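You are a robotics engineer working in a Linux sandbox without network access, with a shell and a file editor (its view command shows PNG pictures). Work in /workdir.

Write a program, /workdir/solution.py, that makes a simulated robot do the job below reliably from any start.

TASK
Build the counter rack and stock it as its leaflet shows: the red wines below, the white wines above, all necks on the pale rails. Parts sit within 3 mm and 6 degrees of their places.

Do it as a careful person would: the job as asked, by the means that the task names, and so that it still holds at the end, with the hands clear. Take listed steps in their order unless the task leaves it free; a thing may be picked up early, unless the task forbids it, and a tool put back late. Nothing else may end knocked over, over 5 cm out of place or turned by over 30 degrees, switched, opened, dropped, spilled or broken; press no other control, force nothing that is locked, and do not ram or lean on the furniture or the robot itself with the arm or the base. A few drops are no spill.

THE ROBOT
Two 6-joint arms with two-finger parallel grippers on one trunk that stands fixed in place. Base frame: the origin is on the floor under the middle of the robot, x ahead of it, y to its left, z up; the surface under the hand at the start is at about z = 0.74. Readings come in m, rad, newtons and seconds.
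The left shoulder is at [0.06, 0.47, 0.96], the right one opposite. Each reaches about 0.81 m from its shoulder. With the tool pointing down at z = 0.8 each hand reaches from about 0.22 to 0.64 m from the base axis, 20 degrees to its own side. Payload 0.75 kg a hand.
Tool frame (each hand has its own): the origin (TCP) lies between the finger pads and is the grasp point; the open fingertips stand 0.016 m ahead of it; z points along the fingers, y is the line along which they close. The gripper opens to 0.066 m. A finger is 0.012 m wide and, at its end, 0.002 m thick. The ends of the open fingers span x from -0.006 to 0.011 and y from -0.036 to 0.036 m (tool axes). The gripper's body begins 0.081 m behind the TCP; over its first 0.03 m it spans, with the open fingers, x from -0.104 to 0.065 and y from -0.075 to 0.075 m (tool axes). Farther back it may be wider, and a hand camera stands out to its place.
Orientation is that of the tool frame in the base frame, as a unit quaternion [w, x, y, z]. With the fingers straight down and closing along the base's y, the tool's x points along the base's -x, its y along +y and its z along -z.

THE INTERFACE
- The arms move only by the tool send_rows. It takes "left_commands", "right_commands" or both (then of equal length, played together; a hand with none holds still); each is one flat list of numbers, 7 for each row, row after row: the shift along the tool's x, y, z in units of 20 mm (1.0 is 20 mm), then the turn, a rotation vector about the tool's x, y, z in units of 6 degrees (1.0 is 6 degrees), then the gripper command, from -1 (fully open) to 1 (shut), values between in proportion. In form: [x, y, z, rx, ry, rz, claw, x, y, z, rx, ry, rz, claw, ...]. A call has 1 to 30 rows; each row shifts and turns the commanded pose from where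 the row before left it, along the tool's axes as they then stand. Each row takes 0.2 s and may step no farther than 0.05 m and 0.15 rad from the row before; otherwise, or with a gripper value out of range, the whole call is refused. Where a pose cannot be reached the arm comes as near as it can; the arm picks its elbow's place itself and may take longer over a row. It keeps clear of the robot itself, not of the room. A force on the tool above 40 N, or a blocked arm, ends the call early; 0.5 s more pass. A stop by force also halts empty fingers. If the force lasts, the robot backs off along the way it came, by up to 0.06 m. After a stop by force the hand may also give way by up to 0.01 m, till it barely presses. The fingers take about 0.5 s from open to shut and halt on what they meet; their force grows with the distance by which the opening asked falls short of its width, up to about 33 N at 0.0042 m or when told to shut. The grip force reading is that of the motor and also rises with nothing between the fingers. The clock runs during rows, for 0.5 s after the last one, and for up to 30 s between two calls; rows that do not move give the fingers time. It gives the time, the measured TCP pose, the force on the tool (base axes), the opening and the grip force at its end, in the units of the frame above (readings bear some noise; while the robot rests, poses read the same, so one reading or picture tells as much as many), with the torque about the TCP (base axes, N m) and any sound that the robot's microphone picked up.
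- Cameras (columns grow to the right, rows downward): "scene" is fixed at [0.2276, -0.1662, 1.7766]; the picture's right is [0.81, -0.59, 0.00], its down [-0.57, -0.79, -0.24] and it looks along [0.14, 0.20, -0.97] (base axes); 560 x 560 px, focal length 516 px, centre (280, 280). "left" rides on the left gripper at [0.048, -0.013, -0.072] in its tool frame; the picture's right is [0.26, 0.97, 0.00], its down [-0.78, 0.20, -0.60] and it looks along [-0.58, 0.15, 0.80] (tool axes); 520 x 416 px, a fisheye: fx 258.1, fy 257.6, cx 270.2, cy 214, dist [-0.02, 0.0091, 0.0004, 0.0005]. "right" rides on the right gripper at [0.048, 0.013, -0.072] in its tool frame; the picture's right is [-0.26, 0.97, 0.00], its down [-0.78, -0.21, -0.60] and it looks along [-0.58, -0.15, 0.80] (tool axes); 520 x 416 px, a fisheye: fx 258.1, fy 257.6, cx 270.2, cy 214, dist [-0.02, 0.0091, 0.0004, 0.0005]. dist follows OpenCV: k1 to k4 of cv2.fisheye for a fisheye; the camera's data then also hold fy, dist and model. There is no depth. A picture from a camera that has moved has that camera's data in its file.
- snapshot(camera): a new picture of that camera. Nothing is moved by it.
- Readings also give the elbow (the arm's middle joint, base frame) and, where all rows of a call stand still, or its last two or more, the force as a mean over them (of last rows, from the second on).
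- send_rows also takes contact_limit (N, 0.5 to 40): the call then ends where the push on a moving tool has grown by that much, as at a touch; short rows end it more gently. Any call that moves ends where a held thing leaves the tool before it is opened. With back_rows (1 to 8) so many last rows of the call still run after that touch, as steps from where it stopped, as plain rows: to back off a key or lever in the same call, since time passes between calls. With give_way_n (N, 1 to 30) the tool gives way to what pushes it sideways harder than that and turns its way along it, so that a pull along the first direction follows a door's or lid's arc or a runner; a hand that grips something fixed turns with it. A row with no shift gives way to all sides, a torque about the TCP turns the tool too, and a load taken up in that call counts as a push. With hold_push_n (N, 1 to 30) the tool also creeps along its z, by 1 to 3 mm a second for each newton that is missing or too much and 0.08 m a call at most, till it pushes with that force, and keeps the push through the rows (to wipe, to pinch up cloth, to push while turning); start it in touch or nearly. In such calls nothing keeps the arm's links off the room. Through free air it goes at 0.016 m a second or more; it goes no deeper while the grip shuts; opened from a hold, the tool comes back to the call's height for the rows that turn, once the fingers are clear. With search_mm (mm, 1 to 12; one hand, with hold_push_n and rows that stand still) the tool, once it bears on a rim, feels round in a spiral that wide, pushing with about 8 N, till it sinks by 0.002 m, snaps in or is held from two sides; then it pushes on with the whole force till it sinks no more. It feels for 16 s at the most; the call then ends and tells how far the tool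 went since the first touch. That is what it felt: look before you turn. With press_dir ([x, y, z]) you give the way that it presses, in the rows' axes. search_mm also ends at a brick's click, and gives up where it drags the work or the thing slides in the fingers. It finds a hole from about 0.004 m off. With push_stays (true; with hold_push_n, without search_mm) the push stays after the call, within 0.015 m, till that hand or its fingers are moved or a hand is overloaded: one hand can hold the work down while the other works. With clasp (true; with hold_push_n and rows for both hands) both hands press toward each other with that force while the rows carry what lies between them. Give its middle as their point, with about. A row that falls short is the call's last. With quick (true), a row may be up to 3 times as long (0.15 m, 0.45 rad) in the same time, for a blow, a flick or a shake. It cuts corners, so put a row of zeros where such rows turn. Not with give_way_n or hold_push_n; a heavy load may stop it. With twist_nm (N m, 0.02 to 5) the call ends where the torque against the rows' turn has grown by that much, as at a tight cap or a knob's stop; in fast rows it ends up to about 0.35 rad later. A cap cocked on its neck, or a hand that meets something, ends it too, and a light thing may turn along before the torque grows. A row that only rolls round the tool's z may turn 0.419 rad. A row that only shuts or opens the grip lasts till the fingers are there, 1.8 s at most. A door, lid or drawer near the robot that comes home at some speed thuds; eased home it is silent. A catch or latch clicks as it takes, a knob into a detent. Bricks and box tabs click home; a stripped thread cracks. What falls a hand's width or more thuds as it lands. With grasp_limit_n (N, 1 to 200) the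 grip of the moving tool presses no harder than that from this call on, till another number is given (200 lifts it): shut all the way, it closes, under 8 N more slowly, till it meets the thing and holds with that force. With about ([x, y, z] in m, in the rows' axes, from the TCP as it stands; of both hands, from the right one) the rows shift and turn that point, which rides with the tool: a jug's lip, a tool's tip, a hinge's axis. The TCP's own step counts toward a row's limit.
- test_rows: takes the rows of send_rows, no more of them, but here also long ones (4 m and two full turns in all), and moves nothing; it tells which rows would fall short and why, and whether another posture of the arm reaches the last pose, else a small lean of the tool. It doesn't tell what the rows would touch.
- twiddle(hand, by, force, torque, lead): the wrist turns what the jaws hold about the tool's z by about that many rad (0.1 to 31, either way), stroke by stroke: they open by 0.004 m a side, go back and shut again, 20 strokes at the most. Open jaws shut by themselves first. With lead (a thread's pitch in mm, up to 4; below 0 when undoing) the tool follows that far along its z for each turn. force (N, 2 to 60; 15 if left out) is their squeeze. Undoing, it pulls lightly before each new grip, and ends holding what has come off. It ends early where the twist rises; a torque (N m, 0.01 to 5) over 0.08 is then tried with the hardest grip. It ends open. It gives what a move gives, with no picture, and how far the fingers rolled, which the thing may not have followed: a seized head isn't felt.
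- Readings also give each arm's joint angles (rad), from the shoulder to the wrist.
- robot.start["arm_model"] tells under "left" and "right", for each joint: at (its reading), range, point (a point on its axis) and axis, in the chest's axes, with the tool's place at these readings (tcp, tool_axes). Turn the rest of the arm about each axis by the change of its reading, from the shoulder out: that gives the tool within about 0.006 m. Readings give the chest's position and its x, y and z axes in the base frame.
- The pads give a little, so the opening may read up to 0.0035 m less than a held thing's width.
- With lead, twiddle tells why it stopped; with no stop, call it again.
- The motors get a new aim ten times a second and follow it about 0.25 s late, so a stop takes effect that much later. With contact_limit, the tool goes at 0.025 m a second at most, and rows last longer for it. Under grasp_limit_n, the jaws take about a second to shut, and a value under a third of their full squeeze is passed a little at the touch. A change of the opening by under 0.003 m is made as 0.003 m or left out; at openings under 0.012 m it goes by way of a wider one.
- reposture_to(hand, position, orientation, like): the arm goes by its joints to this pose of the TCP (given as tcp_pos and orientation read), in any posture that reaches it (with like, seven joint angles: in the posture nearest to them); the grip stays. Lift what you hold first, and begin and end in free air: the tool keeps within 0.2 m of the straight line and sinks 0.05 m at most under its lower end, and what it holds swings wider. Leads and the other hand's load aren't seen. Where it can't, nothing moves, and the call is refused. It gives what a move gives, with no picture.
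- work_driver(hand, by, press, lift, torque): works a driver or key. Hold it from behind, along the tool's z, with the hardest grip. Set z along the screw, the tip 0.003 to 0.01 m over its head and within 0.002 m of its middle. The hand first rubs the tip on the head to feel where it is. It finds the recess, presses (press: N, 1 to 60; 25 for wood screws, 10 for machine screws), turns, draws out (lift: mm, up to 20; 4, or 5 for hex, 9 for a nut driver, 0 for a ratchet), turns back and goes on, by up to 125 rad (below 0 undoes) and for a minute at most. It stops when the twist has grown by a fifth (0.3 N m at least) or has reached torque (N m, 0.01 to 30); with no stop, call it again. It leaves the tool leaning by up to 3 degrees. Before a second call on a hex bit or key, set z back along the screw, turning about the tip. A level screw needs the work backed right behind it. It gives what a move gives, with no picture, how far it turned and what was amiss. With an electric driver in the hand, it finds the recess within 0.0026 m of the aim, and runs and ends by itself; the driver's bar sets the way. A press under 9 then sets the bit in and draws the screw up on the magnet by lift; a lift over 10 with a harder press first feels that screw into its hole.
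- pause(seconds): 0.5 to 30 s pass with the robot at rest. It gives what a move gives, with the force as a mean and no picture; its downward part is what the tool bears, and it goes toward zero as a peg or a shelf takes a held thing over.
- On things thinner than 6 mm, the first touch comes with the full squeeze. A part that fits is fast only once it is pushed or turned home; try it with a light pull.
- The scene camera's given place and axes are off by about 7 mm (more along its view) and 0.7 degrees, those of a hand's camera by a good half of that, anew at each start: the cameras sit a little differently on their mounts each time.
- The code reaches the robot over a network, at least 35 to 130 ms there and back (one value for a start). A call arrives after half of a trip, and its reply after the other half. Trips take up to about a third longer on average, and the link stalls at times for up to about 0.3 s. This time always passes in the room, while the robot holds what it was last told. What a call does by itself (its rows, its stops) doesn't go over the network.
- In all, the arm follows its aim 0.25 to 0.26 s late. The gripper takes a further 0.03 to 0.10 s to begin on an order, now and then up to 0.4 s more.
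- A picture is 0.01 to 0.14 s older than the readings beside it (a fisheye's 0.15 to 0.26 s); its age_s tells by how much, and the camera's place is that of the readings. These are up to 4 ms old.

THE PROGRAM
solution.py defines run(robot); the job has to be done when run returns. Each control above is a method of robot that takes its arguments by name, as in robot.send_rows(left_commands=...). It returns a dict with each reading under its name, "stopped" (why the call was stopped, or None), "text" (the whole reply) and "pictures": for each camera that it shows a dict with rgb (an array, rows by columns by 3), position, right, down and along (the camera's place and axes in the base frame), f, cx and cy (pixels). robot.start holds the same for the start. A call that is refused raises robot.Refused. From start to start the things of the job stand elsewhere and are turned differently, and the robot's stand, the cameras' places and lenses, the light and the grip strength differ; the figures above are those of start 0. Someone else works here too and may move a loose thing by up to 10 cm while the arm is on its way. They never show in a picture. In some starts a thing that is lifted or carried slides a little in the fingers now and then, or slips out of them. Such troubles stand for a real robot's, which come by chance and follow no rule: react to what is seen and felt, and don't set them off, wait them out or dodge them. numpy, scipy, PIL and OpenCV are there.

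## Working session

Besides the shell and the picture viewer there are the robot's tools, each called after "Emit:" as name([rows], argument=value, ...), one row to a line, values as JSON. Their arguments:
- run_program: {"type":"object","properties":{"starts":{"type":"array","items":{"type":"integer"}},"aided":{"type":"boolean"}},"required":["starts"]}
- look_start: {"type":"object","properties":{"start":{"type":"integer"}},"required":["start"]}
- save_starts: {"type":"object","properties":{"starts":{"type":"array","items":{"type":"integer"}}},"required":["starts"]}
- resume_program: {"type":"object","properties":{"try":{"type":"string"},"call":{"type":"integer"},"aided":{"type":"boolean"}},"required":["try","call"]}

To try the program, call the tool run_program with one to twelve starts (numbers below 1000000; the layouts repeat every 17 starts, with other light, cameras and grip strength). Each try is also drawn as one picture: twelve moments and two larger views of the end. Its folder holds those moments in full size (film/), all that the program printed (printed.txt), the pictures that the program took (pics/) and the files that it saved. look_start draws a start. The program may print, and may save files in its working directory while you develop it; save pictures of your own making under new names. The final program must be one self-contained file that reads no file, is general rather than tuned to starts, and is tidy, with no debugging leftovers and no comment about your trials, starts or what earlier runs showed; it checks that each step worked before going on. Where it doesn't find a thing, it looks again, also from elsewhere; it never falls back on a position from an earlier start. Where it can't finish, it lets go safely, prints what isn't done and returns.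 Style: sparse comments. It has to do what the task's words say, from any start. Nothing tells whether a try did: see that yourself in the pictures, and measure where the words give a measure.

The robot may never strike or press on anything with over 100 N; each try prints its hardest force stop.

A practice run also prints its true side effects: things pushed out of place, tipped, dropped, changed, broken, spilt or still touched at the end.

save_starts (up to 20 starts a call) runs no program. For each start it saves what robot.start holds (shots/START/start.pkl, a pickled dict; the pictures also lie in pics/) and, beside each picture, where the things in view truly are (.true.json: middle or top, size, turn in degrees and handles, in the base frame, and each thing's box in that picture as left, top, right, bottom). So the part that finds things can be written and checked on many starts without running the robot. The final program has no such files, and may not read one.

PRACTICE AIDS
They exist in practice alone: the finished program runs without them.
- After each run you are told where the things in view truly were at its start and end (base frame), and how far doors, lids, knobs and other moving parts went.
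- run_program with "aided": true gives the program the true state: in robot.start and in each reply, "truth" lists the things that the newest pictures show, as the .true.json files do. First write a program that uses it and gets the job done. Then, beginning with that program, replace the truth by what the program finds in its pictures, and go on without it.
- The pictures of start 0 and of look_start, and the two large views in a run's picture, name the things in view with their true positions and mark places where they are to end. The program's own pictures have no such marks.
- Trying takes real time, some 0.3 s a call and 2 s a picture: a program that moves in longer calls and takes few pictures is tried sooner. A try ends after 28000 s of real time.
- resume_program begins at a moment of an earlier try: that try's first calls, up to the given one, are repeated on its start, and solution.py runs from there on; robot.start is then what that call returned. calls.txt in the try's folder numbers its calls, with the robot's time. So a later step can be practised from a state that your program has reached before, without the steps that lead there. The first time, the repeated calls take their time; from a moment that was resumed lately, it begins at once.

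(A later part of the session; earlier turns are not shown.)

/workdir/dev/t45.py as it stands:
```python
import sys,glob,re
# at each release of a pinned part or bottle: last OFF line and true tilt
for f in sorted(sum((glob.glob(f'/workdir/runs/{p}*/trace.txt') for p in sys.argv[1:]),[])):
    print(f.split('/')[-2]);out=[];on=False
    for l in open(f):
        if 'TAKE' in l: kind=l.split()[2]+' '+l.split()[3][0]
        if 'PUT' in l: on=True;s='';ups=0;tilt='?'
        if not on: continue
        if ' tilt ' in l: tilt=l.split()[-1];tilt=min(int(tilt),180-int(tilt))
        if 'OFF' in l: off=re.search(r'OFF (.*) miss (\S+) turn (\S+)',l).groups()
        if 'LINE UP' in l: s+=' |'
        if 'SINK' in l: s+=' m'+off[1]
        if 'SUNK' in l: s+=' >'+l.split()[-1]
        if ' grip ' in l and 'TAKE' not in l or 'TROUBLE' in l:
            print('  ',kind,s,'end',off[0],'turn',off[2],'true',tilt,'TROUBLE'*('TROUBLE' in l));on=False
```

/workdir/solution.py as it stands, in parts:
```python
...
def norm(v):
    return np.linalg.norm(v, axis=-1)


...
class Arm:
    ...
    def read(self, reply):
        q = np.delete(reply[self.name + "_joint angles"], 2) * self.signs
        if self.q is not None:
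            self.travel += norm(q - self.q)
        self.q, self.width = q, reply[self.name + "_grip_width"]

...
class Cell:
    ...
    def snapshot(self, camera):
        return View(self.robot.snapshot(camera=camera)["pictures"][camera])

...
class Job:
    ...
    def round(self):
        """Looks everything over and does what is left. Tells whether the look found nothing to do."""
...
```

```bash
cd /workdir/runs && for s in 209 210 211 215; do echo == $s; n=$(grep -n TROUBLE 032_start$s/trace.txt | head -1 | cut -d: -f1); head -$n 032_start$s/trace.txt | tail -34 | grep -v STEP | sed 's/ board / b /; s/ aside.*//' | cut -c1-200; done
```

```text
== 209
 303.8 look 107 c247 l 0.2s d[0.4 1.5 -0.3][-0.1 0.2 0.2] b 0.74 base 0.62/120 held 0.61/65 slid[-0.2 0.1 0.5][-0.1 1.0 -0.2] err[-2.7 -3.0 -0.8] tilt 4
 303.8   OFF [0.6 1.2 27.7] miss 2.5 turn 0.9
 305.1    follow 1 miss [-0.9 1.0 -3.7] [0 7 0 2 2 -5] F [-10 9 3] w 17.0
 305.1 look 108 c249 l 0.2s d[0.7 -0.7 3.4][-0.4 -0.3 0.1] b 0.74 base 0.58/123 held 0.59/65 slid[-0.0 -0.0 0.1][-0.1 -0.2 -0.1] err[-1.8 -3.5 2.8] tilt 4
 305.1   OFF [-0.7 0.3 23.3] miss 1.5 turn 0.5
 306.3    follow 1 miss [0.2 -0.2 -1.0] [0 2 0 -1 -2 2] F [-4 4 2] w 17.0
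 306.3 look 109 c251 l 0.2s d[-0.8 0.2 -3.1][0.3 0.2 0.1] b 0.70 base 0.51/132 held 0.63/65 slid[0.0 0.0 -0.1][-0.0 0.2 -0.0] err[-3.6 -2.8 0.2] tilt 4
 306.3   OFF [-0.6 0.4 14.7] miss 1.3 turn 0.6
 306.3   SINK
 307.7    follow 1 miss [-0.0 -0.1 0.9] [0 -1 0 -0 1 -5] F [-5 5 3] w 17.0
 307.7 look 110 c253 l 0.2s d[-0.3 0.1 -0.2][0.0 0.1 0.0] b 0.74 base 0.50/131 held 0.64/67 slid[0.0 -0.0 -0.2][-0.0 -1.1 0.1] err[-3.6 -2.9 -0.5] tilt 4
 307.7   OFF [-1.0 -0.3 11.0] miss 1.9 turn 0.5
 309.0    follow 1 miss [0.3 0.5 0.0] [2 2 -2 -2 6 4] F [-7 8 4] w 17.0
 309.0 look 111 c255 l 0.2s d[-0.8 -0.1 0.3][0.0 -0.1 -0.1] b 0.77 base 0.48/123 held 0.67/62 slid[0.1 0.0 -0.0][0.1 0.7 0.2] err[-3.4 -3.5 -0.9] tilt 4
 309.0   OFF [-0.4 0.3 6.6] miss 1.0 turn 0.4
 310.3    follow 1 miss [-0.3 -0.0 0.1] [0 1 0 -1 2 2] F [-3 3 3] w 17.0
 310.3 look 112 c257 l 0.2s d[0.3 0.1 0.3][0.1 0.0 0.1] b 0.75 base 0.44/126 held 0.66/59 slid[0.0 -0.0 -0.2][-0.0 -1.0 0.0] err[-2.9 -2.6 0.1] tilt 4
 310.3   OFF [-0.3 -0.1 2.6] miss 0.7 turn 0.8
 311.5    follow 1 miss [-0.4 -0.1 0.6] [0 -0 0 -2 3 -1] F [-4 5 5] w 17.0
 311.5 look 113 c259 l 0.2s d[0.1 0.3 -0.3][0.1 -0.0 -0.0] b 0.76 base 0.44/125 held 0.66/59 slid[0.1 -0.0 -0.0][0.1 0.1 -0.0] err[-2.9 -2.3 -0.1] tilt 4
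 311.5   OFF [-0.3 0.3 0.4] miss 0.8 turn 0.6
 311.5   RESTED lean [-0.4 0.1]
 311.5   SUNK 0.4
 313.2 grip 32.0 -> 32.0
 315.4 TEXT heard: thud
 315.4    follow 7 miss [0.6 -0.6 1.8] [1 0 -4 -4 3 -5] F [1 -0 -7] w 32.0
 315.4 look 114 c262 l 0.6s d[-1.3 -1.7 0.4][-0.2 -0.4 -0.0] b 0.54 base 0.68/79 focus 0.17/93 moved[0.0 0.0 0.0] err[-57.8 52.1 16.5] tilt 90
 315.4 TROUBLE the post part is not where it should be
== 210
 280.5    follow 1 miss [-0.2 -0.3 0.3] [0 -1 0 0 2 3] F [-5 -7 2] w 16.9
 280.5 look 85 c210 r 0.2s d[0.3 0.2 0.3][0.0 -0.0 0.1] b 0.69 base 0.67/133 held 0.65/83 slid[-0.1 -0.0 -0.0][-0.0 -0.3 -0.3] err[0.3 0.4 0.9] tilt 0
 280.5   OFF [0.4 0.1 12.4] miss 0.8 turn 0.8
 281.8    follow 1 miss [1.4 1.5 3.8] [0 -7 0 -1 -6 0] F [0 -0 4] w 16.9
 281.8 look 86 c212 r 0.2s d[-0.2 0.0 0.4][-0.0 0.0 0.0] b 0.68 base 0.66/137 held 0.67/84 slid[0.3 0.0 -0.3][0.0 2.9 -0.1] err[-0.7 0.7 0.8] tilt 3
 281.8   OFF [0.5 0.3 12.4] miss 1.0 turn 3.2
 283.1    follow 1 miss [0.4 0.8 0.4] [0 4 -8 1 9 -1] F [11 12 -5] w 16.7
 283.1 look 87 c214 r 0.2s d[-0.0 0.1 -0.3][-0.1 0.1 0.1] b 0.68 base 0.66/136 held 0.67/83 slid[0.2 0.0 0.0][-0.1 1.3 0.4] err[0.2 -0.3 0.4] tilt 1
 283.1   OFF [-0.5 -0.1 6.0] miss 0.9 turn 2.3
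 284.4    follow 1 miss [-0.0 0.0 0.9] [0 -2 0 0 1 -1] F [10 11 -5] w 16.7
 284.4 look 88 c216 r 0.2s d[-0.1 0.2 -0.0][-0.1 0.1 0.0] b 0.69 base 0.67/135 held 0.69/82 slid[-0.1 -0.0 -0.1][0.1 -0.4 -0.1] err[-0.4 0.2 0.2] tilt 1
 284.4   OFF [-0.1 0.4 2.7] miss 0.8 turn 0.3
 285.6    follow 1 miss [-0.5 -0.6 -0.3] [0 -1 3 0 -0 0] F [7 10 -1] w 16.7
 285.6 look 89 c218 r 0.2s d[0.3 0.4 0.9][0.1 -0.0 0.0] b 0.69 base 0.65/136 held 0.69/82 slid[-0.0 0.0 -0.0][-0.0 -0.0 0.1] err[0.2 0.7 0.3] tilt 1
 285.6   OFF [-0.3 0.2 0.8] miss 0.7 turn 0.7
 286.9    follow 1 miss [-0.0 -0.1 -0.0] [0 0 0 0 0 -2] F [2 2 2] w 16.7
 286.9 look 90 c220 r 0.2s d[-0.2 -0.3 0.0][-0.0 0.1 -0.1] b 0.69 base 0.64/136 held 0.70/82 slid[0.0 -0.0 -0.0][0.0 0.1 0.0] err[0.2 0.7 0.4] tilt 1
 286.9   OFF [-0.3 0.2 1.0] miss 0.7 turn 0.6
 286.9   RESTED lean [-0.4 -0.3]
 286.9   SUNK 1.0
 288.6 grip 31.7 -> 31.9
 290.8 TEXT heard: thud
 290.8    follow 7 miss [-0.6 0.2 1.5] [0 -4 1 3 1 -1] F [-0 -0 -7] w 31.9
 290.8 look 91 c223 r 0.9s d[-0.1 -0.6 -3.4][0.1 -0.7 0.1] b 0.63 base 0.31/177 focus 0.39/80 moved[-2.5 -0.0 -8.5] err[-54.0 -71.0 6.0] tilt 88
 290.8 JUDGE post [-10.0 -14.4 -8.5] 10.4 deg NOT SEATED
 290.8 TAKE post right cost 0.4 [0.348 -0.097 0.804] -> [0.357 -0.082 0.813] grip [3 0 13] tool z [0.09 0.22 -0.97] x [-0.92 -0.36 -0.16] 
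 294.5    follow 7 miss [-0.3 0.8 0.6] [1 -2 2 3 -5 -6] F [2 2 5] w 31.9
 294.5 look 92 c225 r 0.9s d[0.1 -1.1 0.3][0.4 0.1 0.1] b 0.56 base 0.55/294 focus 0.34/79 moved[-0.9 1.9 -0.0] err[-58.2 -70.4 6.0] tilt 88
 294.5 TROUBLE the post part is not where it should be
== 211
 533.5 look 185 c438 r 0.2s d[-0.7 -0.1 -0.2][-0.0 -0.0 0.1] b 0.73 base 0.67/131 held 0.74/230 slid[0.0 0.1 -0.2][-0.2 0.2 0.0] err[-0.4 -0.1 0.3] tilt 1
 533.5   OFF [0.8 0.6 23.8 1.4 0.6 24.7] miss 2.7 turn 0.3
 534.8    follow 1 miss [-0.6 -0.2 -0.9] [2 1 2 -3 -1 -3] F [-1 -1 2] w 21.4
 534.8 look 186 c440 r 0.3s d[0.9 0.2 0.4][0.2 -0.2 -0.3] b 0.72 base 0.67/131 held 0.77/230 slid[-0.0 -0.0 0.2][0.0 -0.1 -0.0] err[-0.7 -0.5 0.5] tilt 0
 534.8   OFF [0.9 0.1 19.4 0.6 0.1 19.6] miss 1.6 turn 0.1
 536.2    follow 1 miss [1.2 1.1 0.9] [0 -2 0 -2 -7 2] F [2 3 3] w 21.4
 536.2 look 187 c442 r 0.2s d[-0.5 -0.5 -0.0][-0.0 0.0 0.1] b 0.71 base 0.67/130 held 0.75/230 slid[0.1 0.1 -0.2][-0.1 0.2 0.1] err[-0.5 -0.1 -0.5] tilt 0
 536.2   OFF [1.0 0.5 16.6 0.9 0.5 16.5] miss 2.0 turn 0.1
 537.9    follow 3 miss [-1.4 -0.7 -1.1] [-1 1 2 5 3 -1] F [1 2 -7] w 21.4
 537.9 look 188 c444 r 0.3s d[-0.2 0.1 -0.2][-0.0 -0.0 0.2] b 0.73 base 0.64/133 held 0.77/230 slid[-0.1 -0.1 0.3][0.2 -0.2 -0.1] err[-0.0 -0.2 -0.6] tilt 0
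 537.9   OFF [-1.4 -0.5 26.4 -1.7 -0.5 26.5] miss 3.3 turn 0.1
 539.3    follow 1 miss [-0.5 -0.2 1.2] [1 -3 1 -1 2 -3] F [-6 -10 -1] w 21.4
 539.3 look 189 c446 r 0.2s d[-0.1 -0.6 -0.8][-0.1 0.0 -0.1] b 0.70 base 0.65/133 held 0.77/230 slid[0.0 -0.0 0.0][-0.0 -0.1 0.0] err[0.2 -0.4 -0.4] tilt 1
 539.3   OFF [-0.2 -0.9 23.3 -0.6 -0.9 21.8] miss 1.9 turn 0.5
 540.6    follow 1 miss [-0.1 -0.9 -0.1] [0 1 0 -2 4 -3] F [-6 -7 0] w 21.4
 540.6 look 190 c448 r 0.3s d[-0.3 0.3 0.6][0.1 -0.0 -0.1] b 0.70 base 0.66/136 held 0.78/230 slid[0.0 0.0 -0.1][0.0 0.1 0.0] err[-0.7 -0.3 -0.6] tilt 1
 540.6   OFF [-0.1 -0.8 20.6 -0.4 -0.8 18.3] miss 1.6 turn 0.7
 542.0    follow 1 miss [0.6 1.0 0.9] [0 -2 0 0 -5 -1] F [-3 -4 1] w 21.4
 542.0 look 191 c450 r 0.3s d[-0.2 -0.2 -0.5][-0.1 0.0 0.0] b 0.70 base 0.66/131 held 0.78/230 slid[-0.0 0.0 -0.1][-0.1 0.1 0.0] err[-0.6 -0.8 -0.4] tilt 0
 542.0   OFF [0.9 0.8 17.4 0.8 0.7 15.8] miss 2.1 turn 0.5
 543.3    follow 1 miss [0.1 0.2 -0.2] [0 0 0 0 -1 0] F [-4 -5 0] w 21.4
 543.3 look 192 c452 r 0.3s d[-0.1 0.1 -0.0][0.0 -0.0 0.0] b 0.71 base 0.65/133 held 0.78/230 slid[-0.0 -0.0 0.1][0.1 -0.1 -0.0] err[0.0 -0.3 -0.7] tilt 1
 543.3   OFF [0.6 0.2 16.3 0.3 0.2 14.2] miss 1.1 turn 0.7
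 543.3   SINK
 544.7    follow 1 miss [-0.0 -0.0 -0.2] [0 0 0 0 0 2] F [-3 -3 2] w 21.4
 544.7 look 193 c454 r 0.3s d[-0.1 0.1 0.1][0.0 0.0 0.0] b 0.70 base 0.65/136 held 0.78/230 slid[0.0 0.0 -0.0][0.0 0.0 0.0] err[-0.4 -0.7 -0.5] tilt 1
 544.7 TROUBLE the rack is not as it was
== 215
 151.4   OFF [0.3 -2.6 44.7] miss 4.8 turn 0.6
 151.4   LINE UP
 153.4    follow 5 miss [1.1 -1.1 -1.7] [-2 7 -8 -4 5 -1] F [-13 -8 2] w 16.8
 153.4 look 35 c94 r 0.2s d[-0.5 0.6 -0.7][-0.0 0.0 -0.1] b 0.68 base 0.62/265 held 0.69/66 slid[0.1 -0.1 -0.3][-0.1 0.2 0.3] err[-0.8 0.2 0.0] tilt 1
 153.4   OFF [0.8 -1.0 25.5] miss 2.3 turn 0.5
 154.6    follow 1 miss [1.1 -0.2 0.6] [0 -5 2 -5 -7 -1] F [0 0 1] w 16.8
 154.6 look 36 c96 r 0.2s d[0.4 0.1 0.5][0.0 -0.1 0.1] b 0.68 base 0.60/272 held 0.66/67 slid[0.1 -0.0 -0.0][-0.3 -0.9 -0.0] err[0.3 -0.3 0.5] tilt 1
 154.6   OFF [1.7 0.1 22.0] miss 3.1 turn 0.6
 155.8    follow 1 miss [0.2 -0.4 0.7] [0 -2 0 -4 0 -2] F [0 -1 2] w 16.8
 155.8 look 37 c98 r 0.2s d[-0.1 0.1 -0.1][-0.0 0.1 -0.0] b 0.72 base 0.59/274 held 0.70/67 slid[0.0 -0.1 -0.1][-0.1 0.0 0.1] err[-0.6 -0.6 0.4] tilt 1
 155.8   OFF [0.5 -0.4 17.9] miss 1.2 turn 0.8
 157.1    follow 1 miss [-0.1 0.1 -0.3] [0 1 0 1 0 7] F [-4 -3 2] w 16.8
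 157.1 look 38 c100 r 0.2s d[-0.2 0.0 -0.2][-0.0 -0.1 0.0] b 0.73 base 0.57/269 held 0.71/67 slid[-0.1 0.2 0.2][0.2 0.3 -0.5] err[-0.7 -0.4 -0.3] tilt 1
 157.1   OFF [-0.3 -0.0 15.2] miss 0.6 turn 0.5
 157.1   SINK
 158.3    follow 1 miss [0.5 0.2 -0.4] [0 0 0 0 -3 -5] F [2 -0 3] w 16.8
 158.3 look 39 c102 r 0.2s d[-0.2 -0.0 0.3][0.0 0.0 0.0] b 0.76 base 0.56/262 held 0.68/68 slid[0.0 -0.0 -0.1][-0.1 0.3 -0.2] err[-1.0 -0.2 0.1] tilt 1
 158.3   OFF [0.7 0.0 10.6] miss 1.3 turn 0.2
 159.5    follow 1 miss [-0.5 -0.2 -0.8] [0 2 0 0 2 -3] F [-3 -2 2] w 16.8
 159.5 look 40 c104 r 0.2s d[0.4 -0.3 0.1][0.0 -0.0 -0.1] b 0.74 base 0.57/261 held 0.70/62 slid[0.1 0.1 -0.1][0.0 -0.3 -0.3] err[-0.5 -0.7 -0.1] tilt 1
 159.5   OFF [-0.0 -0.3 5.4] miss 0.6 turn 0.6
 160.9    follow 1 miss [0.3 -0.4 0.6] [-1 -1 0 -0 1 -4] F [-7 -4 4] w 16.8
 160.9 look 41 c106 r 0.2s d[-0.1 -0.1 -0.9][-0.1 0.1 0.0] b 0.78 base 0.56/260 held 0.63/61 slid[-0.1 -0.1 0.0][0.0 -0.3 -0.0] err[-0.3 -0.7 0.2] tilt 2
 160.9   OFF [-0.1 -0.2 0.7] miss 0.3 turn 1.0
 160.9   RESTED lean [0.3 -0.6]
 160.9   SUNK 0.7
 162.1 STOPPED stopped in row 1 (right hand): the force on the tool passed its limit at 40 N (the readings are from after the stop); the commanded pose is now the measured one
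 162.1 TROUBLE the right arm was stopped: the force on the tool passed its limit at 40 N (the readings are from after the stop)
```

```bash
cd /workdir; cd runs; for s in 209 210 211 215; do echo == $s; grep -c . 032_start$s/trace.txt; grep -n "thud\|click" 032_start$s/trace.txt | head; done; cd ../dev; python t45.py 032 | grep -v "red\|white" | cut -c1-130
```

```text
== 209
1182
480: 315.4 TEXT heard: thud
== 210
818
380: 290.8 TEXT heard: thud
== 211
1131
630: 462.3 TEXT heard: thud
== 215
684
032_start208
   post l  | m1.5 >0.5 | m1.9 >0.3 end [-0.2 0.1 0.3] turn 0.6 true 1 
   post r  | m0.3 >14.5 | m0.8 >-0.1 | m1.0 >0.5 end [0.6 -0.4 0.5] turn 1.1 true 1 
   post r  | m1.9 >0.2 end [-0.3 -0.1 0.2] turn 1.1 true 1 
   post l  | m1.9 >-0.6 end [0.2 0.1 -0.6] turn 0.1 true 0 
   dark l  | m0.3 >-0.3 end [-0.9 -0.2 -0.3 -0.3 -0.2 -0.4] turn 0.2 true 1 
   pale r  | m1.1 >-0.3 end [0.4 0.3 -0.6 0.6 0.3 -0.3] turn 0.3 true 1 
032_start209
   post l  | m0.4 >0.2 | m0.7 >0.6 | m1.2 >0.4 | m0.7 >0.0 | m1.3 >0.1 | m0.8 >0.2 | m1.3 >0.4 end [-0.3 0.3 0.4] turn 0.6 true 4 
   post r  | m0.4 >0.9 | m1.0 >0.6 | m1.1 >0.5 end [0.2 0.4 0.5] turn 0.3 true 0 
   post l  | m0.2 >0.6 end [-0.1 0.0 0.6] turn 0.3 true 0 
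   post r  | m1.3 >0.1 end [-0.3 -0.1 0.1] turn 1.1 true 1 
   post r  | m0.4 >0.6 end [-0.6 -0.2 0.6] turn 0.7 true 1 
   post r  | m0.6 >1.3 end [-0.2 -0.5 1.3] turn 0.8 true 1 
032_start210
   post r  | m1.4 >0.8 end [0.1 0.2 0.8] turn 0.1 true 0 
   post l  | m1.7 >0.3 | m1.1 >0.6 end [0.2 -0.0 0.6] turn 1.2 true 1 
   post r  | m2.5 >1.0 end [-0.3 0.2 1.0] turn 0.6 true 1 
   post l  | m1.8 >1.0 end [-0.0 -0.1 1.0] turn 0.4 true 1 
   post r  | m0.4 >0.1 end [0.2 0.3 0.1] turn 0.1 true 0 
032_start211
   post r  | m1.0 >0.5 end [-0.0 0.2 0.5] turn 0.9 true 1 
   post r  | m1.1 >0.4 | m1.8 >-0.2 end [-0.1 -0.2 -0.2] turn 0.2 true 0 
   post r  | m2.0 >0.7 | m1.1 >0.4 | m1.9 >0.4 end [0.2 -0.2 0.4] turn 0.5 true 1 
   post l  | m1.9 >-0.1 end [0.1 0.1 -0.1] turn 0.6 true 1 
   post r  | m0.8 >0.4 end [-0.8 0.1 0.4] turn 1.0 true 1 
   pale r  | m1.5 >13.0 | m1.1 >0.1 end [-0.4 -0.9 0.1 -0.3 -0.9 -0.6] turn 0.2 true 0 
   pale r  | m0.8 >0.7 end [-0.1 -0.2 0.3 0.1 -0.2 0.7] turn 0.2 true 0 
   pale r  | m1.1 end [0.6 0.2 16.3 0.3 0.2 14.2] turn 0.7 true 1 TROUBLE
   pale r  | m0.8 >-0.7 end [-1.0 -0.6 -0.7 -1.9 -0.4 -1.4] turn 0.4 true 1 
   post r  | m1.0 >0.5 end [0.7 -0.8 0.5] turn 0.0 true 0 
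032_start212
   post r  | m0.4 >0.7 end [0.1 0.4 0.7] turn 1.0 true 1 
   post r  | m1.8 >0.8 | m1.7 >13.9 | m2.3 >0.9 end [-0.0 0.2 0.9] turn 0.6 true 1 
   post r  | m1.0 >-0.2 end [-0.1 -0.2 -0.2] turn 0.4 true 0 
   post r  | m0.4 >11.1 | m0.9 >0.1 end [-0.0 -0.8 0.1] turn 0.5 true 1 
   dark l  | m1.4 >0.6 end [0.7 -0.2 0.6 0.7 -0.2 -0.8] turn 0.5 true 1 
   pale r  | m0.7 >-0.3 end [0.3 0.0 -0.3 0.3 0.0 -0.6] turn 0.1 true 0 
032_start213
   post r  | m1.3 >-0.5 end [-0.2 0.3 -0.5] turn 0.6 true 0 
   post r  | m1.0 >0.6 | m1.6 >0.4 end [0.1 0.1 0.4] turn 0.8 true 1 
   post l  | m1.5 >0.4 end [-0.2 -0.4 0.4] turn 0.3 true 0 
   post r  | m1.7 >0.5 end [-0.5 0.0 0.5] turn 0.4 true 1 
   post l  | m1.3 >0.4 | m1.7 >0.4 | m1.8 >0.1 end [0.3 0.3 0.1] turn 0.8 true 1 
   dark l  | m1.7 >0.2 end [-0.6 -0.7 0.2 -0.7 -0.7 -0.5] turn 0.2 true 0 
   pale r  | m1.5 >0.2 end [0.1 0.8 0.2 0.2 0.8 -0.6] turn 0.3 true 0 
032_start214
   post r  | m0.2 >-0.8 end [-0.0 0.3 -0.8] turn 1.0 true 0 
   post r  | m0.4 >1.0 | m0.1 >0.9 end [-0.1 -0.0 0.9] turn 1.1 true 1 
   post l  | m1.3 >0.5 end [0.3 -0.6 0.5] turn 0.5 true 0 
   post r  | m1.4 >-0.8 end [0.1 0.1 -0.8] turn 0.2 true 1 
   post l  | m0.9 >0.4 end [0.2 0.3 0.4] turn 0.9 true 1 
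   dark l  | m1.6 >13.8 | m1.7 >12.8 | m0.7 >1.0 end [-0.2 -0.7 1.0 -0.4 -0.7 -0.6] turn 0.5 true 1 
   pale r  | m0.7 >0.6 end [-0.3 -0.4 0.6 -0.0 -0.4 -0.8] turn 0.4 true 1 
032_start215
   post r  | m0.6 >0.7 end [-0.1 -0.2 0.7] turn 1.0 true 2 TROUBLE
   post l  | m1.6 >0.4 end [0.3 -0.5 0.4] turn 0.2 true 0 
   post l  | m1.2 >0.5 | m1.1 >0.9 | m1.2 >0.7 end [0.1 -0.1 0.7] turn 0.9 true 1 
   post r  | m1.2 >0.7 end [-0.2 0.2 0.7] turn 0.4 true 1 
```

```bash
cd /workdir/runs && sed -n '606,642p' 032_start211/trace.txt | grep -v STEP | sed 's/ board / b /; s/ aside.*//' | cut -c1-200; echo; n=$(grep -n "TAKE post" 032_start209/trace.txt | head -1 | cut -d: -f1); sed -n "$n,+52p" 032_start209/trace.txt | grep -v "STEP\|follow" | sed 's/ board / b /; s/ aside.*//' | cut -c1-200; grep -A16 "TAKE post" 032_start215/trace.txt | head -17 | grep "TAKE\|PUT\|held" | cut -c1-200;  grep -A22 "TAKE post" 032_start210/trace.txt | grep "TAKE\|PUT" | cut -c1-200
```

```text
 455.0    follow 1 miss [-0.4 -0.5 -1.1] [0 3 0 0 2 4] F [-3 -4 2] w 21.3
 455.0 look 146 c350 r 0.2s d[0.1 0.4 0.1][0.0 -0.0 -0.1] b 0.74 base 0.78/100 held 0.74/166 slid[0.0 0.0 -0.0][-0.0 0.1 0.0] err[-0.8 0.4 -0.6] tilt 1
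 455.0   OFF [-0.8 0.1 20.7 -0.0 0.0 18.1] miss 1.5 turn 0.9
 456.3    follow 1 miss [-0.3 -0.5 -1.1] [0 3 0 0 2 -2] F [-4 -6 0] w 21.3
 456.3 look 147 c352 r 0.2s d[-0.2 -0.1 0.1][-0.0 0.0 -0.1] b 0.76 base 0.79/100 held 0.76/166 slid[-0.0 -0.0 -0.0][0.1 -0.1 -0.0] err[-1.1 -0.0 -0.6] tilt 1
 456.3   OFF [-0.6 -0.4 17.2 -0.9 -0.5 13.6] miss 1.8 turn 1.2
 457.6    follow 1 miss [-0.0 0.5 0.0] [0 0 0 2 -2 0] F [-2 -3 1] w 21.3
 457.6 look 148 c354 r 0.2s d[-0.1 -0.0 -0.3][-0.0 0.0 -0.0] b 0.77 base 0.78/99 held 0.76/166 slid[0.0 -0.0 0.0][0.0 0.0 0.0] err[-0.6 0.1 0.1] tilt 1
 457.6   OFF [-0.3 0.8 16.5 -0.3 0.8 13.8] miss 1.5 turn 0.9
 457.6   SINK
 458.9    follow 1 miss [0.0 0.3 0.4] [2 -1 0 -4 -1 4] F [-3 -4 3] w 21.3
 458.9 look 149 c356 r 0.2s d[0.3 -0.0 -0.3][0.0 -0.0 -0.0] b 0.76 base 0.71/111 held 0.76/166 slid[0.0 0.0 0.0][-0.0 -0.1 -0.0] err[-0.9 0.7 -0.1] tilt 1
 458.9   OFF [0.6 0.3 13.8 0.3 0.3 10.1] miss 1.3 turn 1.2
 460.2    follow 1 miss [-0.3 -0.4 0.9] [0 -3 1 0 2 -2] F [6 8 -2] w 21.3
 460.2 look 150 c358 r 0.2s d[0.1 0.2 0.6][0.1 -0.0 -0.1] b 0.76 base 0.66/128 held 0.77/164 slid[0.0 0.0 -0.1][0.0 1.2 -0.0] err[-0.5 0.7 0.1] tilt 1
 460.2   OFF [0.3 -0.7 13.0 -0.2 -0.7 9.1] miss 1.4 turn 1.3
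 460.2   RESTED lean [-0.0 -0.3]
 460.2   SUNK 13.0
 460.2   LINE UP
 462.3 TEXT heard: thud
 462.3    follow 5 miss [-0.5 0.0 -0.3] [3 -1 3 -5 -3 7] F [0 3 -8] w 21.1
 462.3 look 151 c360 r 0.4s d[-11.0 3.3 -0.5][-0.1 0.0 1.2] b 0.75 base 0.79/99 held 0.71/197 slid[-0.1 0.1 -0.4][-1.2 -3.6 -0.0] err[-0.0 -0.6 -0.6] tilt 3
 462.3   OFF [-10.1 4.3 22.1 -13.5 3.9 32.8] miss 25.6 turn 3.6
 463.9    follow 1 miss [-1.0 -0.2 -0.4] [0 -2 4 4 -2 3] F [-8 -10 -1] w 21.1
 463.9 look 152 c362 r 0.2s d[-2.5 0.4 -0.6][-0.0 0.2 0.3] b 0.71 base 0.64/126 held 0.75/223 slid[-0.0 0.0 -0.2][-0.0 0.2 0.1] err[-0.1 -0.6 -0.3] tilt 0
 463.9   OFF [-1.2 -0.7 27.6 0.1 -0.7 27.8] miss 2.5 turn 0.4
 465.1    follow 1 miss [0.0 -0.3 0.4] [0 -0 -1 -1 3 -1] F [-7 -9 -1] w 21.1
 465.1 look 153 c364 r 0.2s d[-0.5 0.2 -0.1][-0.1 -0.0 0.1] b 0.74 base 0.65/125 held 0.76/223 slid[-0.0 0.0 -0.1][-0.1 0.1 0.0] err[-0.4 -0.2 -0.1] tilt 1
 465.1   OFF [0.2 -0.4 24.7 -0.2 -0.4 23.0] miss 0.9 turn 0.6

 195.0 TAKE post left cost 4.4 [0.399 0.323 0.749] -> [0.330 -0.010 0.813] grip [-8 0 15] tool z [-0.07 -0.58 -0.81] x [-0.09 -0.80 0.59] 
 201.4 look 45 c119 l 0.4s d[-0.7 -0.0 1.5][-0.3 -0.5 0.0] b 0.61 base 0.00/0 focus 0.59/77 moved[-1.1 0.5 0.0] err[-7.1 0.5 -0.0] tilt 90
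 203.8   settled [0.5 -0.8 1.3]
 205.2 look 46 c122 l 0.2s d[0.5 0.5 -0.1][-0.3 -0.4 0.0] b 0.51 base 0.00/0 focus 0.62/82 moved[-0.1 0.2 0.0] err[-7.3 0.7 -0.0] tilt 90
 206.4   settled [0.4 0.7 -0.8]
 207.8 grip 0.0 -> 17.0
 210.4 look 47 c126 l 0.2s d[-0.9 -0.0 0.5][0.0 -0.0 0.2] b 0.57 base 0.00/0 held 0.73/70 slid[0.5 0.1 -0.8][0.3 0.8 0.6] err[-7.8 0.4 1.5] tilt 90
 210.4 PUT slot cost 0.4 [0.330 -0.010 0.813] tool z [-0.58 -0.58 -0.58]
 218.5 look 48 c129 l 0.2s d[-0.3 -0.5 0.2][-0.2 0.6 -0.2] b 0.69 base 0.67/119 held 0.68/70 slid[0.3 0.0 -0.5][0.1 -0.4 -0.1] err[-1.2 -0.8 -0.7] tilt 1
 218.5   OFF [-1.1 -0.0 43.9] miss 2.0 turn 1.1
 218.5   LINE UP
 220.4 look 49 c131 l 0.2s d[0.1 -0.3 -0.0][-0.0 0.1 0.2] b 0.77 base 0.61/127 held 0.65/71 slid[0.0 -0.0 -0.1][0.0 0.4 -0.0] err[-1.5 -1.3 -0.0] tilt 0
 220.4   OFF [0.3 0.8 26.5] miss 1.6 turn 0.3
 221.7 look 50 c133 l 0.2s d[-0.2 -0.1 0.4][-0.0 0.0 0.0] b 0.78 base 0.57/131 held 0.65/70 slid[-0.2 0.0 0.4][-0.0 -0.3 0.0] err[-1.8 -1.8 -0.1] tilt 1
 221.7   OFF [0.0 0.1 21.4] miss 0.1 turn 0.0
 223.0 look 51 c135 l 0.2s d[-0.2 -0.1 -0.9][0.0 -0.0 0.1] b 0.75 base 0.52/128 held 0.64/70 slid[0.1 -0.0 -0.2][0.0 -0.1 0.1] err[-2.0 -1.8 -0.3] tilt 1
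 223.0   OFF [-0.2 -0.1 17.2] miss 0.4 turn 0.2
 223.0   SINK
 224.2 look 52 c137 l 0.2s d[-0.4 -1.0 0.3][-0.1 0.1 -0.1] b 0.76 base 0.44/136 held 0.68/70 slid[-0.0 -0.0 -0.0][0.0 -0.4 0.1] err[-1.7 -2.1 -0.9] tilt 0
 224.2   OFF [-1.2 -0.5 11.6] miss 2.3 turn 0.6
 225.6 look 53 c139 l 0.2s d[0.5 -0.2 1.2][0.0 -0.2 0.1] b 0.77 base 0.45/142 held 0.72/69 slid[-0.0 0.1 -0.0][0.1 -0.2 -0.0] err[-1.3 -3.2 0.8] tilt 1
 225.6   OFF [-0.6 -1.6 8.3] miss 3.1 turn 0.4
 226.9 look 54 c141 l 0.2s d[-0.6 1.3 -1.6][0.1 0.1 0.0] b 0.77 base 0.48/146 held 0.69/65 slid[0.1 -0.0 -0.1][-0.2 -0.2 -0.1] err[-1.5 -1.4 -0.5] tilt 1
 226.9   OFF [-0.8 0.3 5.0] miss 1.5 turn 0.3
 228.2 look 55 c143 l 0.2s d[0.9 0.1 0.6][-0.1 -0.0 0.3] b 0.76 base 0.44/130 held 0.70/65 slid[0.0 -0.0 -0.1][0.1 -0.2 0.1] err[-1.2 -1.4 0.1] tilt 1
 228.2   OFF [-0.4 -0.7 2.6] miss 1.5 turn 0.3
 229.4 look 56 c145 l 0.2s d[-0.4 -0.4 0.0][0.0 -0.0 0.1] b 0.76 base 0.46/126 held 0.67/67 slid[-0.1 -0.0 0.1][0.1 -0.3 0.0] err[-1.5 -1.6 -0.3] tilt 1
 229.4   OFF [-0.7 -1.0 0.2] miss 2.2 turn 0.4
 229.4   RESTED lean [-0.9 -0.9]
 229.4   SUNK 0.2
 229.4   LINE UP
 122.8 TAKE post right cost 4.6 [0.356 -0.424 0.749] -> [0.422 -0.093 0.813] grip [-8 0 15] tool z [0.10 0.58 -0.81] x [0.13 0.80 0.59] 
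 142.8 look 33 c89 r 0.1s d[1.1 0.0 -0.2][0.0 0.2 0.0] board 0.45 base 0.00/0 held 0.70/65 slid[0.3 -0.1 -0.0][0.3 0.3 0.3] err[-0.6 0.5 -0.5] tilt 90
 142.8 PUT slot cost 0.4 [0.422 -0.093 0.813] tool z [-0.51 0.64 -0.58]
 151.4 look 34 c92 r 0.2s d[0.2 -1.6 1.8][0.3 0.1 0.1] board 0.65 base 0.65/269 held 0.66/66 slid[0.1 0.3 -0.1][0.4 -0.1 -0.7] err[-0.7 0.0 0.2] tilt 1
 132.7 TAKE post right cost 0.7 [0.625 -0.173 0.776] -> [0.465 -0.097 0.813] grip [-0 0 14] tool z [0.37 0.17 -0.91] x [-0.83 -0.37 -0.41] 
 154.8 PUT slot cost 0.2 [0.465 -0.097 0.813] tool z [0.01 0.41 -0.91]
 179.8 TAKE post left cost 0.4 [0.274 -0.010 0.776] -> [0.465 0.081 0.813] grip [3 0 13] tool z [-0.10 -0.01 -0.99] x [0.99 0.07 -0.10] 
 206.7 PUT slot cost 0.1 [0.465 0.082 0.813] tool z [0.04 -0.10 -0.99]
 237.6 TAKE post right cost 0.2 [0.359 -0.148 0.786] -> [0.350 -0.096 0.813] grip [3 0 13] tool z [0.00 0.10 -0.99] x [-0.03 -0.99 -0.10] 
 259.2 PUT slot cost 0.1 [0.351 -0.097 0.813] tool z [0.06 0.09 -0.99]
 290.8 TAKE post right cost 0.4 [0.348 -0.097 0.804] -> [0.357 -0.082 0.813] grip [3 0 13] tool z [0.09 0.22 -0.97] x [-0.92 -0.36 -0.16] 
 566.8 TAKE post left cost 0.2 [0.456 0.108 0.812] -> [0.346 0.096 0.813] grip [3 0 13] tool z [0.04 -0.10 -0.99] x [-0.40 0.91 -0.11] 
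 624.6 TAKE post left cost 0.1 [0.525 0.321 0.786] -> [0.347 0.096 0.813] grip [3 0 13] tool z [0.10 -0.03 -0.99] x [-0.95 0.28 -0.10] 
 668.0 PUT slot cost 0.1 [0.347 0.096 0.813] tool z [0.08 -0.08 -0.99]
 693.4 TAKE post right cost 6.7 [0.528 -0.120 0.759] -> [0.364 -0.081 0.813] grip [12 0 8] tool z [0.34 0.37 -0.86] x [-0.48 -0.72 -0.50] 
 717.2 PUT slot cost 0.9 [0.363 -0.081 0.813] tool z [-0.71 0.49 -0.50]
```

```bash
cd /workdir/runs && sed -n '216,224p' 032_start210/calls.txt | cut -c1-260; sed -n '103,109p' 032_start215/calls.txt | cut -c1-260; sed -n '355,361p' 032_start211/calls.txt | cut -c1-260; ls 032_start210 016_start35; cat 01[678]_start35/printed.txt | cut -c1-200 | head -40; cat ../dev/exp3.py | head -60
```

```text
216 284.4 s snapshot
217 285.6 s send_rows
218 285.7 s snapshot
219 286.9 s send_rows
220 287.0 s snapshot
221 288.6 s send_rows
222 290.8 s send_rows
223 290.9 s snapshot
224 294.5 s send_rows
103 159.5 s send_rows
104 159.7 s snapshot
105 160.9 s send_rows
106 160.9 s snapshot
107 162.1 s send_rows
108 163.5 s send_rows
109 165.6 s send_rows
355 458.9 s send_rows
356 458.9 s snapshot
357 460.2 s send_rows
358 460.2 s snapshot
359 462.3 s send_rows
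360 462.4 s snapshot
361 463.9 s send_rows
016_start35:
calls.txt
film.png
printed.txt
solution.py

032_start210:
calls.txt
film
film.png
log00.pkl
log01.pkl
log02.pkl
log03.pkl
log04.pkl
moves.pkl
pics
printed.txt
solution.py
trace.txt
start 0.0 [('post', [477, -12, 812], 0), ('post', [363, -13, 813], 5), ('base', [419, -100, 770], 0)]
opened 0.0 [('post', [389, 14, 786], 26), ('post', [362, -25, 792], 39), ('post', [442, 32, 759], 90), ('base', [406, -87, 770], 0)]
waited 0.0 [('post', [402, 7, 771], 90), ('post', [362, -24, 792], 38), ('post', [442, 32, 759], 90), ('base', [406, -87, 770], 0)]
lift 0.0 [('post', [402, 7, 771], 90), ('post', [362, -24, 792], 38), ('post', [442, 32, 759], 90), ('base', [406, -87, 770], 0)]
lift 0.0 [('post', [402, 7, 771], 90), ('post', [362, -24, 792], 38), ('post', [442, 32, 759], 90), ('base', [406, -87, 770], 0)]
lift 0.0 [('post', [402, 7, 771], 90), ('post', [362, -24, 792], 38), ('post', [442, 32, 759], 90), ('base', [406, -87, 770], 0)]
waited [([363, -13, 813], 5), ([419, -100, 770], 0)] ([3.0, -2.5, 3.9], 0.0168, 31.3, [361.4, -16.7, 824.6])
13 [([363, -13, 813], 5), ([419, -100, 770], 0)] ([-3.6, 4.7, 0.5], 0.0172, 19.5, [361.4, -16.7, 824.6])
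16 [([363, -13, 813], 5), ([419, -100, 770], 0)] ([-3.6, 4.3, 0.0], 0.0175, 6.9, [361.4, -16.7, 824.6])
19 [([364, -20, 813], 0), ([434, -99, 770], 0)] ([-0.5, -1.1, 0.0], 0.0187, 0.0, [361.7, -16.6, 824.6])
22 [([364, -20, 812], 0), ([434, -99, 770], 0)] ([-0.4, 0.6, -0.3], 0.0218, 0.0, [360.9, -17.1, 824.6])
25 [([364, -20, 812], 0), ([434, -99, 770], 0)] ([0.1, 0.3, -0.8], 0.0246, 0.0, [360.9, -17.1, 824.6])
32 [([364, -20, 812], 0), ([434, -99, 770], 0)] ([-0.3, -0.4, -0.2], 0.0316, 0.0, [360.9, -17.1, 824.6])
boom {'name': 'brass rack post', 'centre': [0.358, -0.017, 0.812], 'size': [0.018, 0.018, 0.071], 'yaw': 24.0, 'tilt': 0, 'foot_top_z': [0.777, 0.848]} [0.417, -0.105, 0.77]
[(straight,(2,813)),(open,(0,812)),[h,3,(5,819),(1,813)],[h,3,(2,816),(6,813)],[h,6,(0,819),(6,813)],[h,6,(1,819),(0,812)],[h,6,(4,821),(1,813)],[h,9,(1,824)]]

def _exp(robot):
    job = Job(robot); cell = job.cell
    variant = min(abs(robot.start["left_tcp_pos"][0] - k) for k in [0.3785, 0.3303, 0.3515, 0.3378]) < 0.0003
    cell.survey()
    rng = np.random.default_rng(int(abs(robot.start["left_tcp_pos"][0]) * 1e6))
    if variant:
        insert0, let_go0 = Descent.insert, Job.let_go
        def insert(self):
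            insert0(self)
            a = rng.uniform(0, 6.3); v = np.array([np.cos(a), np.sin(a), 0]) * 2.6 * MM
            for _ in range(3):
                if norm(self.lean - v) > 0.7 * MM:
                    self.arm.nudge(shifted(self.arm.T, (1 * MM - self.height) * EZ - self.lean + v), [self.pinch], self.tolerance, free=False); self.look(0.45, 2)
        def let_go(self, arm):
            w = arm.width; arm.held = None
            arm.grip(w + 1.2 * MM); arm.grip(arm.opening); cell.snapshot(arm.name)
            _say("EXP half open", [(t["centre"], t["tilt"]) for t in _state["truth"] if "post" in t["name"] and norm(np.array(t["centre"]) - arm.T[:3, 3]) < 0.05])
            let_go0(self, arm)
        Descent.insert, Job.let_go = insert, let_go
    posts = sorted([p for p in cell.parts if p.kind == "post"], key=lambda p: abs(p.axis[2]))[:2]
    done = 0
    for k in range(60):
        if done >= 20: break
        part = posts[k % 2]
        empty = [s for s in STEPS[1] if not cell.occupant(s)]
        slot = empty[rng.integers(len(empty))]
        move = Move(cell.arms, Stance(cell, part, part.T, "take"), Stance(cell, part, cell.place(slot), "seat"))
        if move.cost > 12: continue
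        try:
            job.take(move); job.deliver(move.arm, slot); done += 1
        except Trouble as t:
            print("trouble after", done, t); break
        if not part.seat: break
    print("variant", variant, "done", done)
_run = _exp
```

```bash
cd /workdir && cat > dev/probe.py <<'E'
import numpy as np
from scipy.spatial.transform import Rotation
HAND = "right"
def run(robot):
    st = {"r": robot.start, "claw": 1.0}
    def show(tag):
        r = robot.snapshot(camera=HAND); tr = r["truth"]; tr = tr["things"] if isinstance(tr, dict) else tr
        p = np.array(st["r"][HAND + "_tcp_pos"])
        print(tag, [(t["name"].split()[-1], [round(1000 * v) for v in t["centre"]], t["tilt"]) for t in tr if "base" in t["name"] or ("post" in t["name"] and np.linalg.norm(t["centre"] - p) < 0.06)],
              st["r"][HAND + "_force"], st["r"][HAND + "_grip_width"], st["r"][HAND + "_gripper_force"], "STOP" * bool(st["r"].get("stopped")))
    def rows(d=(0, 0, 0), n=3, w=None, **k):
        if w is not None: st["claw"] = 1 - 2 * w / 66
        q = st["r"][HAND + "_orientation"]; R = Rotation.from_quat([*q[1:], q[0]]).as_matrix()
        st["r"] = robot.send_rows(**{HAND + "_commands": [*map(float, R.T @ np.array(d) / 20 / n), 0, 0, 0, st["claw"]] * n}, **k)
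    #SCRIPT
E
cat > dev/probe.sh <<'E'
#!/bin/bash
python - "$@" <<'P'
import sys
s=open('/workdir/dev/probe.py').read().replace('#SCRIPT',sys.argv[1])
if len(sys.argv)>2: s=s.replace('HAND = "right"','HAND = "left"')
open('/workdir/solution.py','w').write(s)
P
E
chmod +x dev/probe.sh; dev/probe.sh 'robot.pause(seconds=1.0); show("wait"); rows(w=31.7); show("open"); robot.pause(seconds=2.0); show("wait"); rows((0,0,50),7); show("lift")'
```

```text
(no output)
```

Emit:
resume_program(try="032_start210", call=220, aided=true)

```text
start 210: the program ran to its end; ended at 295 s after 8 calls; force stops 0; side effects: none; picture: runs/033_start210/film.png
truly, at the start (base frame, m): brass rack post middle [0.537, 0.329, 0.785], turned -44.0 degrees; brass rack post middle [0.286, -0.002, 0.775], turned -156.0 degrees; brass rack post middle [0.37, -0.14, 0.785], turned 24.0 degrees; brass rack post middle [0.637, -0.166, 0.775], turned 108.0 degrees; pale neck rail middle [0.584, -0.125, 0.764], turned -90.0 degrees; dark body rail middle [0.64, 0.028, 0.76], turned 95.0 degrees; sealed red quarter bottle middle [0.415, 0.245, 0.775], turned 90.0 degrees; sealed red quarter bottle middle [0.415, 0.333, 0.775], turned 90.0 degrees; sealed white quarter bottle middle [0.415, -0.245, 0.775], turned 90.0 degrees; sealed white quarter bottle middle [0.415, -0.333, 0.775], turned 90.0 degrees; bottle rack base middle [0.419, 0.0, 0.77], turned -90.0 degrees; counter rack work board middle [0.459, 0.0, 0.751], turned -90.0 degrees
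truly, at the end (base frame, m): brass rack post middle [0.537, 0.329, 0.785], turned -44.0 degrees; brass rack post middle [0.477, 0.089, 0.812], turned -53.0 degrees; brass rack post middle [0.362, -0.089, 0.812], turned -13.0 degrees; brass rack post middle [0.477, -0.089, 0.812], turned 171.0 degrees; pale neck rail middle [0.584, -0.125, 0.764], turned -90.0 degrees; dark body rail middle [0.64, 0.028, 0.76], turned 95.0 degrees; sealed red quarter bottle middle [0.418, 0.036, 0.796], turned 90.0 degrees; sealed red quarter bottle middle [0.416, -0.036, 0.796], turned 90.0 degrees; sealed white quarter bottle middle [0.415, -0.245, 0.775], turned 90.0 degrees; sealed white quarter bottle middle [0.415, -0.333, 0.775], turned 90.0 degrees; bottle rack base middle [0.419, 0.0, 0.77], turned -90.0 degrees; counter rack work board middle [0.459, 0.0, 0.751], turned -90.0 degrees; chocolate carton middle [0.384, 0.745, 0.75], turned -90.0 degrees; sealed tea tin middle [0.504, 0.745, 0.751], turned -90.0 degrees
wait [('post', [361, -90, 813], 1), ('base', [419, 0, 770], 0)] [2.3, 2.1, 2.4] 0.0167 31.3 
open [('post', [362, -89, 812], 0), ('base', [419, 0, 770], 0)] [2.9, 1.8, 0.8] 0.0319 0.0 
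wait [('post', [362, -89, 812], 0), ('base', [419, 0, 770], 0)] [2.9, 1.8, 0.8] 0.0319 0.0 
lift [('post', [362, -89, 812], 0), ('base', [419, 0, 770], 0)] [-0.1, -0.4, -7.4] 0.0319 0.0
```

Emit:
resume_program(try="032_start215", call=106, aided=true)

```text
start 215: the program ran to its end; ended at 169 s after 8 calls; force stops 0; side effects: none; picture: runs/034_start215/film.png
truly, at the start (base frame, m): brass rack post middle [0.359, -0.165, 0.785], turned 31.0 degrees; brass rack post middle [0.549, 0.017, 0.785], turned -39.0 degrees; brass rack post middle [0.431, 0.131, 0.785], turned -95.0 degrees; brass rack post middle [0.361, -0.421, 0.749], turned -10.0 degrees; pale neck rail middle [0.543, -0.183, 0.764], turned -120.0 degrees; dark body rail middle [0.546, 0.228, 0.764], turned 73.0 degrees; sealed red quarter bottle middle [0.365, 0.245, 0.775], turned 90.0 degrees; sealed red quarter bottle middle [0.365, 0.333, 0.775], turned 90.0 degrees; sealed white quarter bottle middle [0.365, -0.245, 0.775], turned 90.0 degrees; sealed white quarter bottle middle [0.365, -0.333, 0.775], turned 90.0 degrees; bottle rack base middle [0.369, 0.0, 0.77], turned -90.0 degrees; counter rack work board middle [0.409, 0.0, 0.751], turned -90.0 degrees
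truly, at the end (base frame, m): brass rack post middle [0.359, -0.165, 0.785], turned 32.0 degrees; brass rack post middle [0.549, 0.017, 0.785], turned -39.0 degrees; brass rack post middle [0.431, 0.131, 0.785], turned -95.0 degrees; brass rack post middle [0.426, -0.089, 0.812], turned -63.0 degrees; pale neck rail middle [0.543, -0.183, 0.764], turned -120.0 degrees; dark body rail middle [0.546, 0.228, 0.764], turned 73.0 degrees; sealed red quarter bottle middle [0.367, 0.036, 0.796], turned 90.0 degrees; sealed red quarter bottle middle [0.367, -0.036, 0.796], turned 90.0 degrees; sealed white quarter bottle middle [0.365, -0.245, 0.775], turned 90.0 degrees; sealed white quarter bottle middle [0.365, -0.333, 0.775], turned 90.0 degrees; bottle rack base middle [0.369, 0.0, 0.77], turned -90.0 degrees; counter rack work board middle [0.409, 0.0, 0.751], turned -90.0 degrees; chocolate carton middle [0.334, 0.745, 0.75], turned -90.0 degrees; counter rack leaflet middle [0.739, 0.059, 0.873], turned -91.0 degrees; sealed tea tin middle [0.454, 0.745, 0.751], turned -90.0 degrees
wait [('post', [427, -89, 813], 2), ('base', [369, 0, 770], 0)] [-7.3, -4.7, 3.9] 0.0168 33.6 
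open [('post', [426, -89, 812], 0), ('base', [369, 0, 770], 0)] [-11.1, -5.2, 3.5] 0.0318 0.1 
wait [('post', [426, -89, 812], 0), ('base', [369, 0, 770], 0)] [-11.1, -5.2, 3.5] 0.0318 0.1 
lift [('post', [426, -89, 812], 0), ('base', [369, 0, 770], 0)] [12.4, 7.0, -5.8] 0.0318 0.0
```

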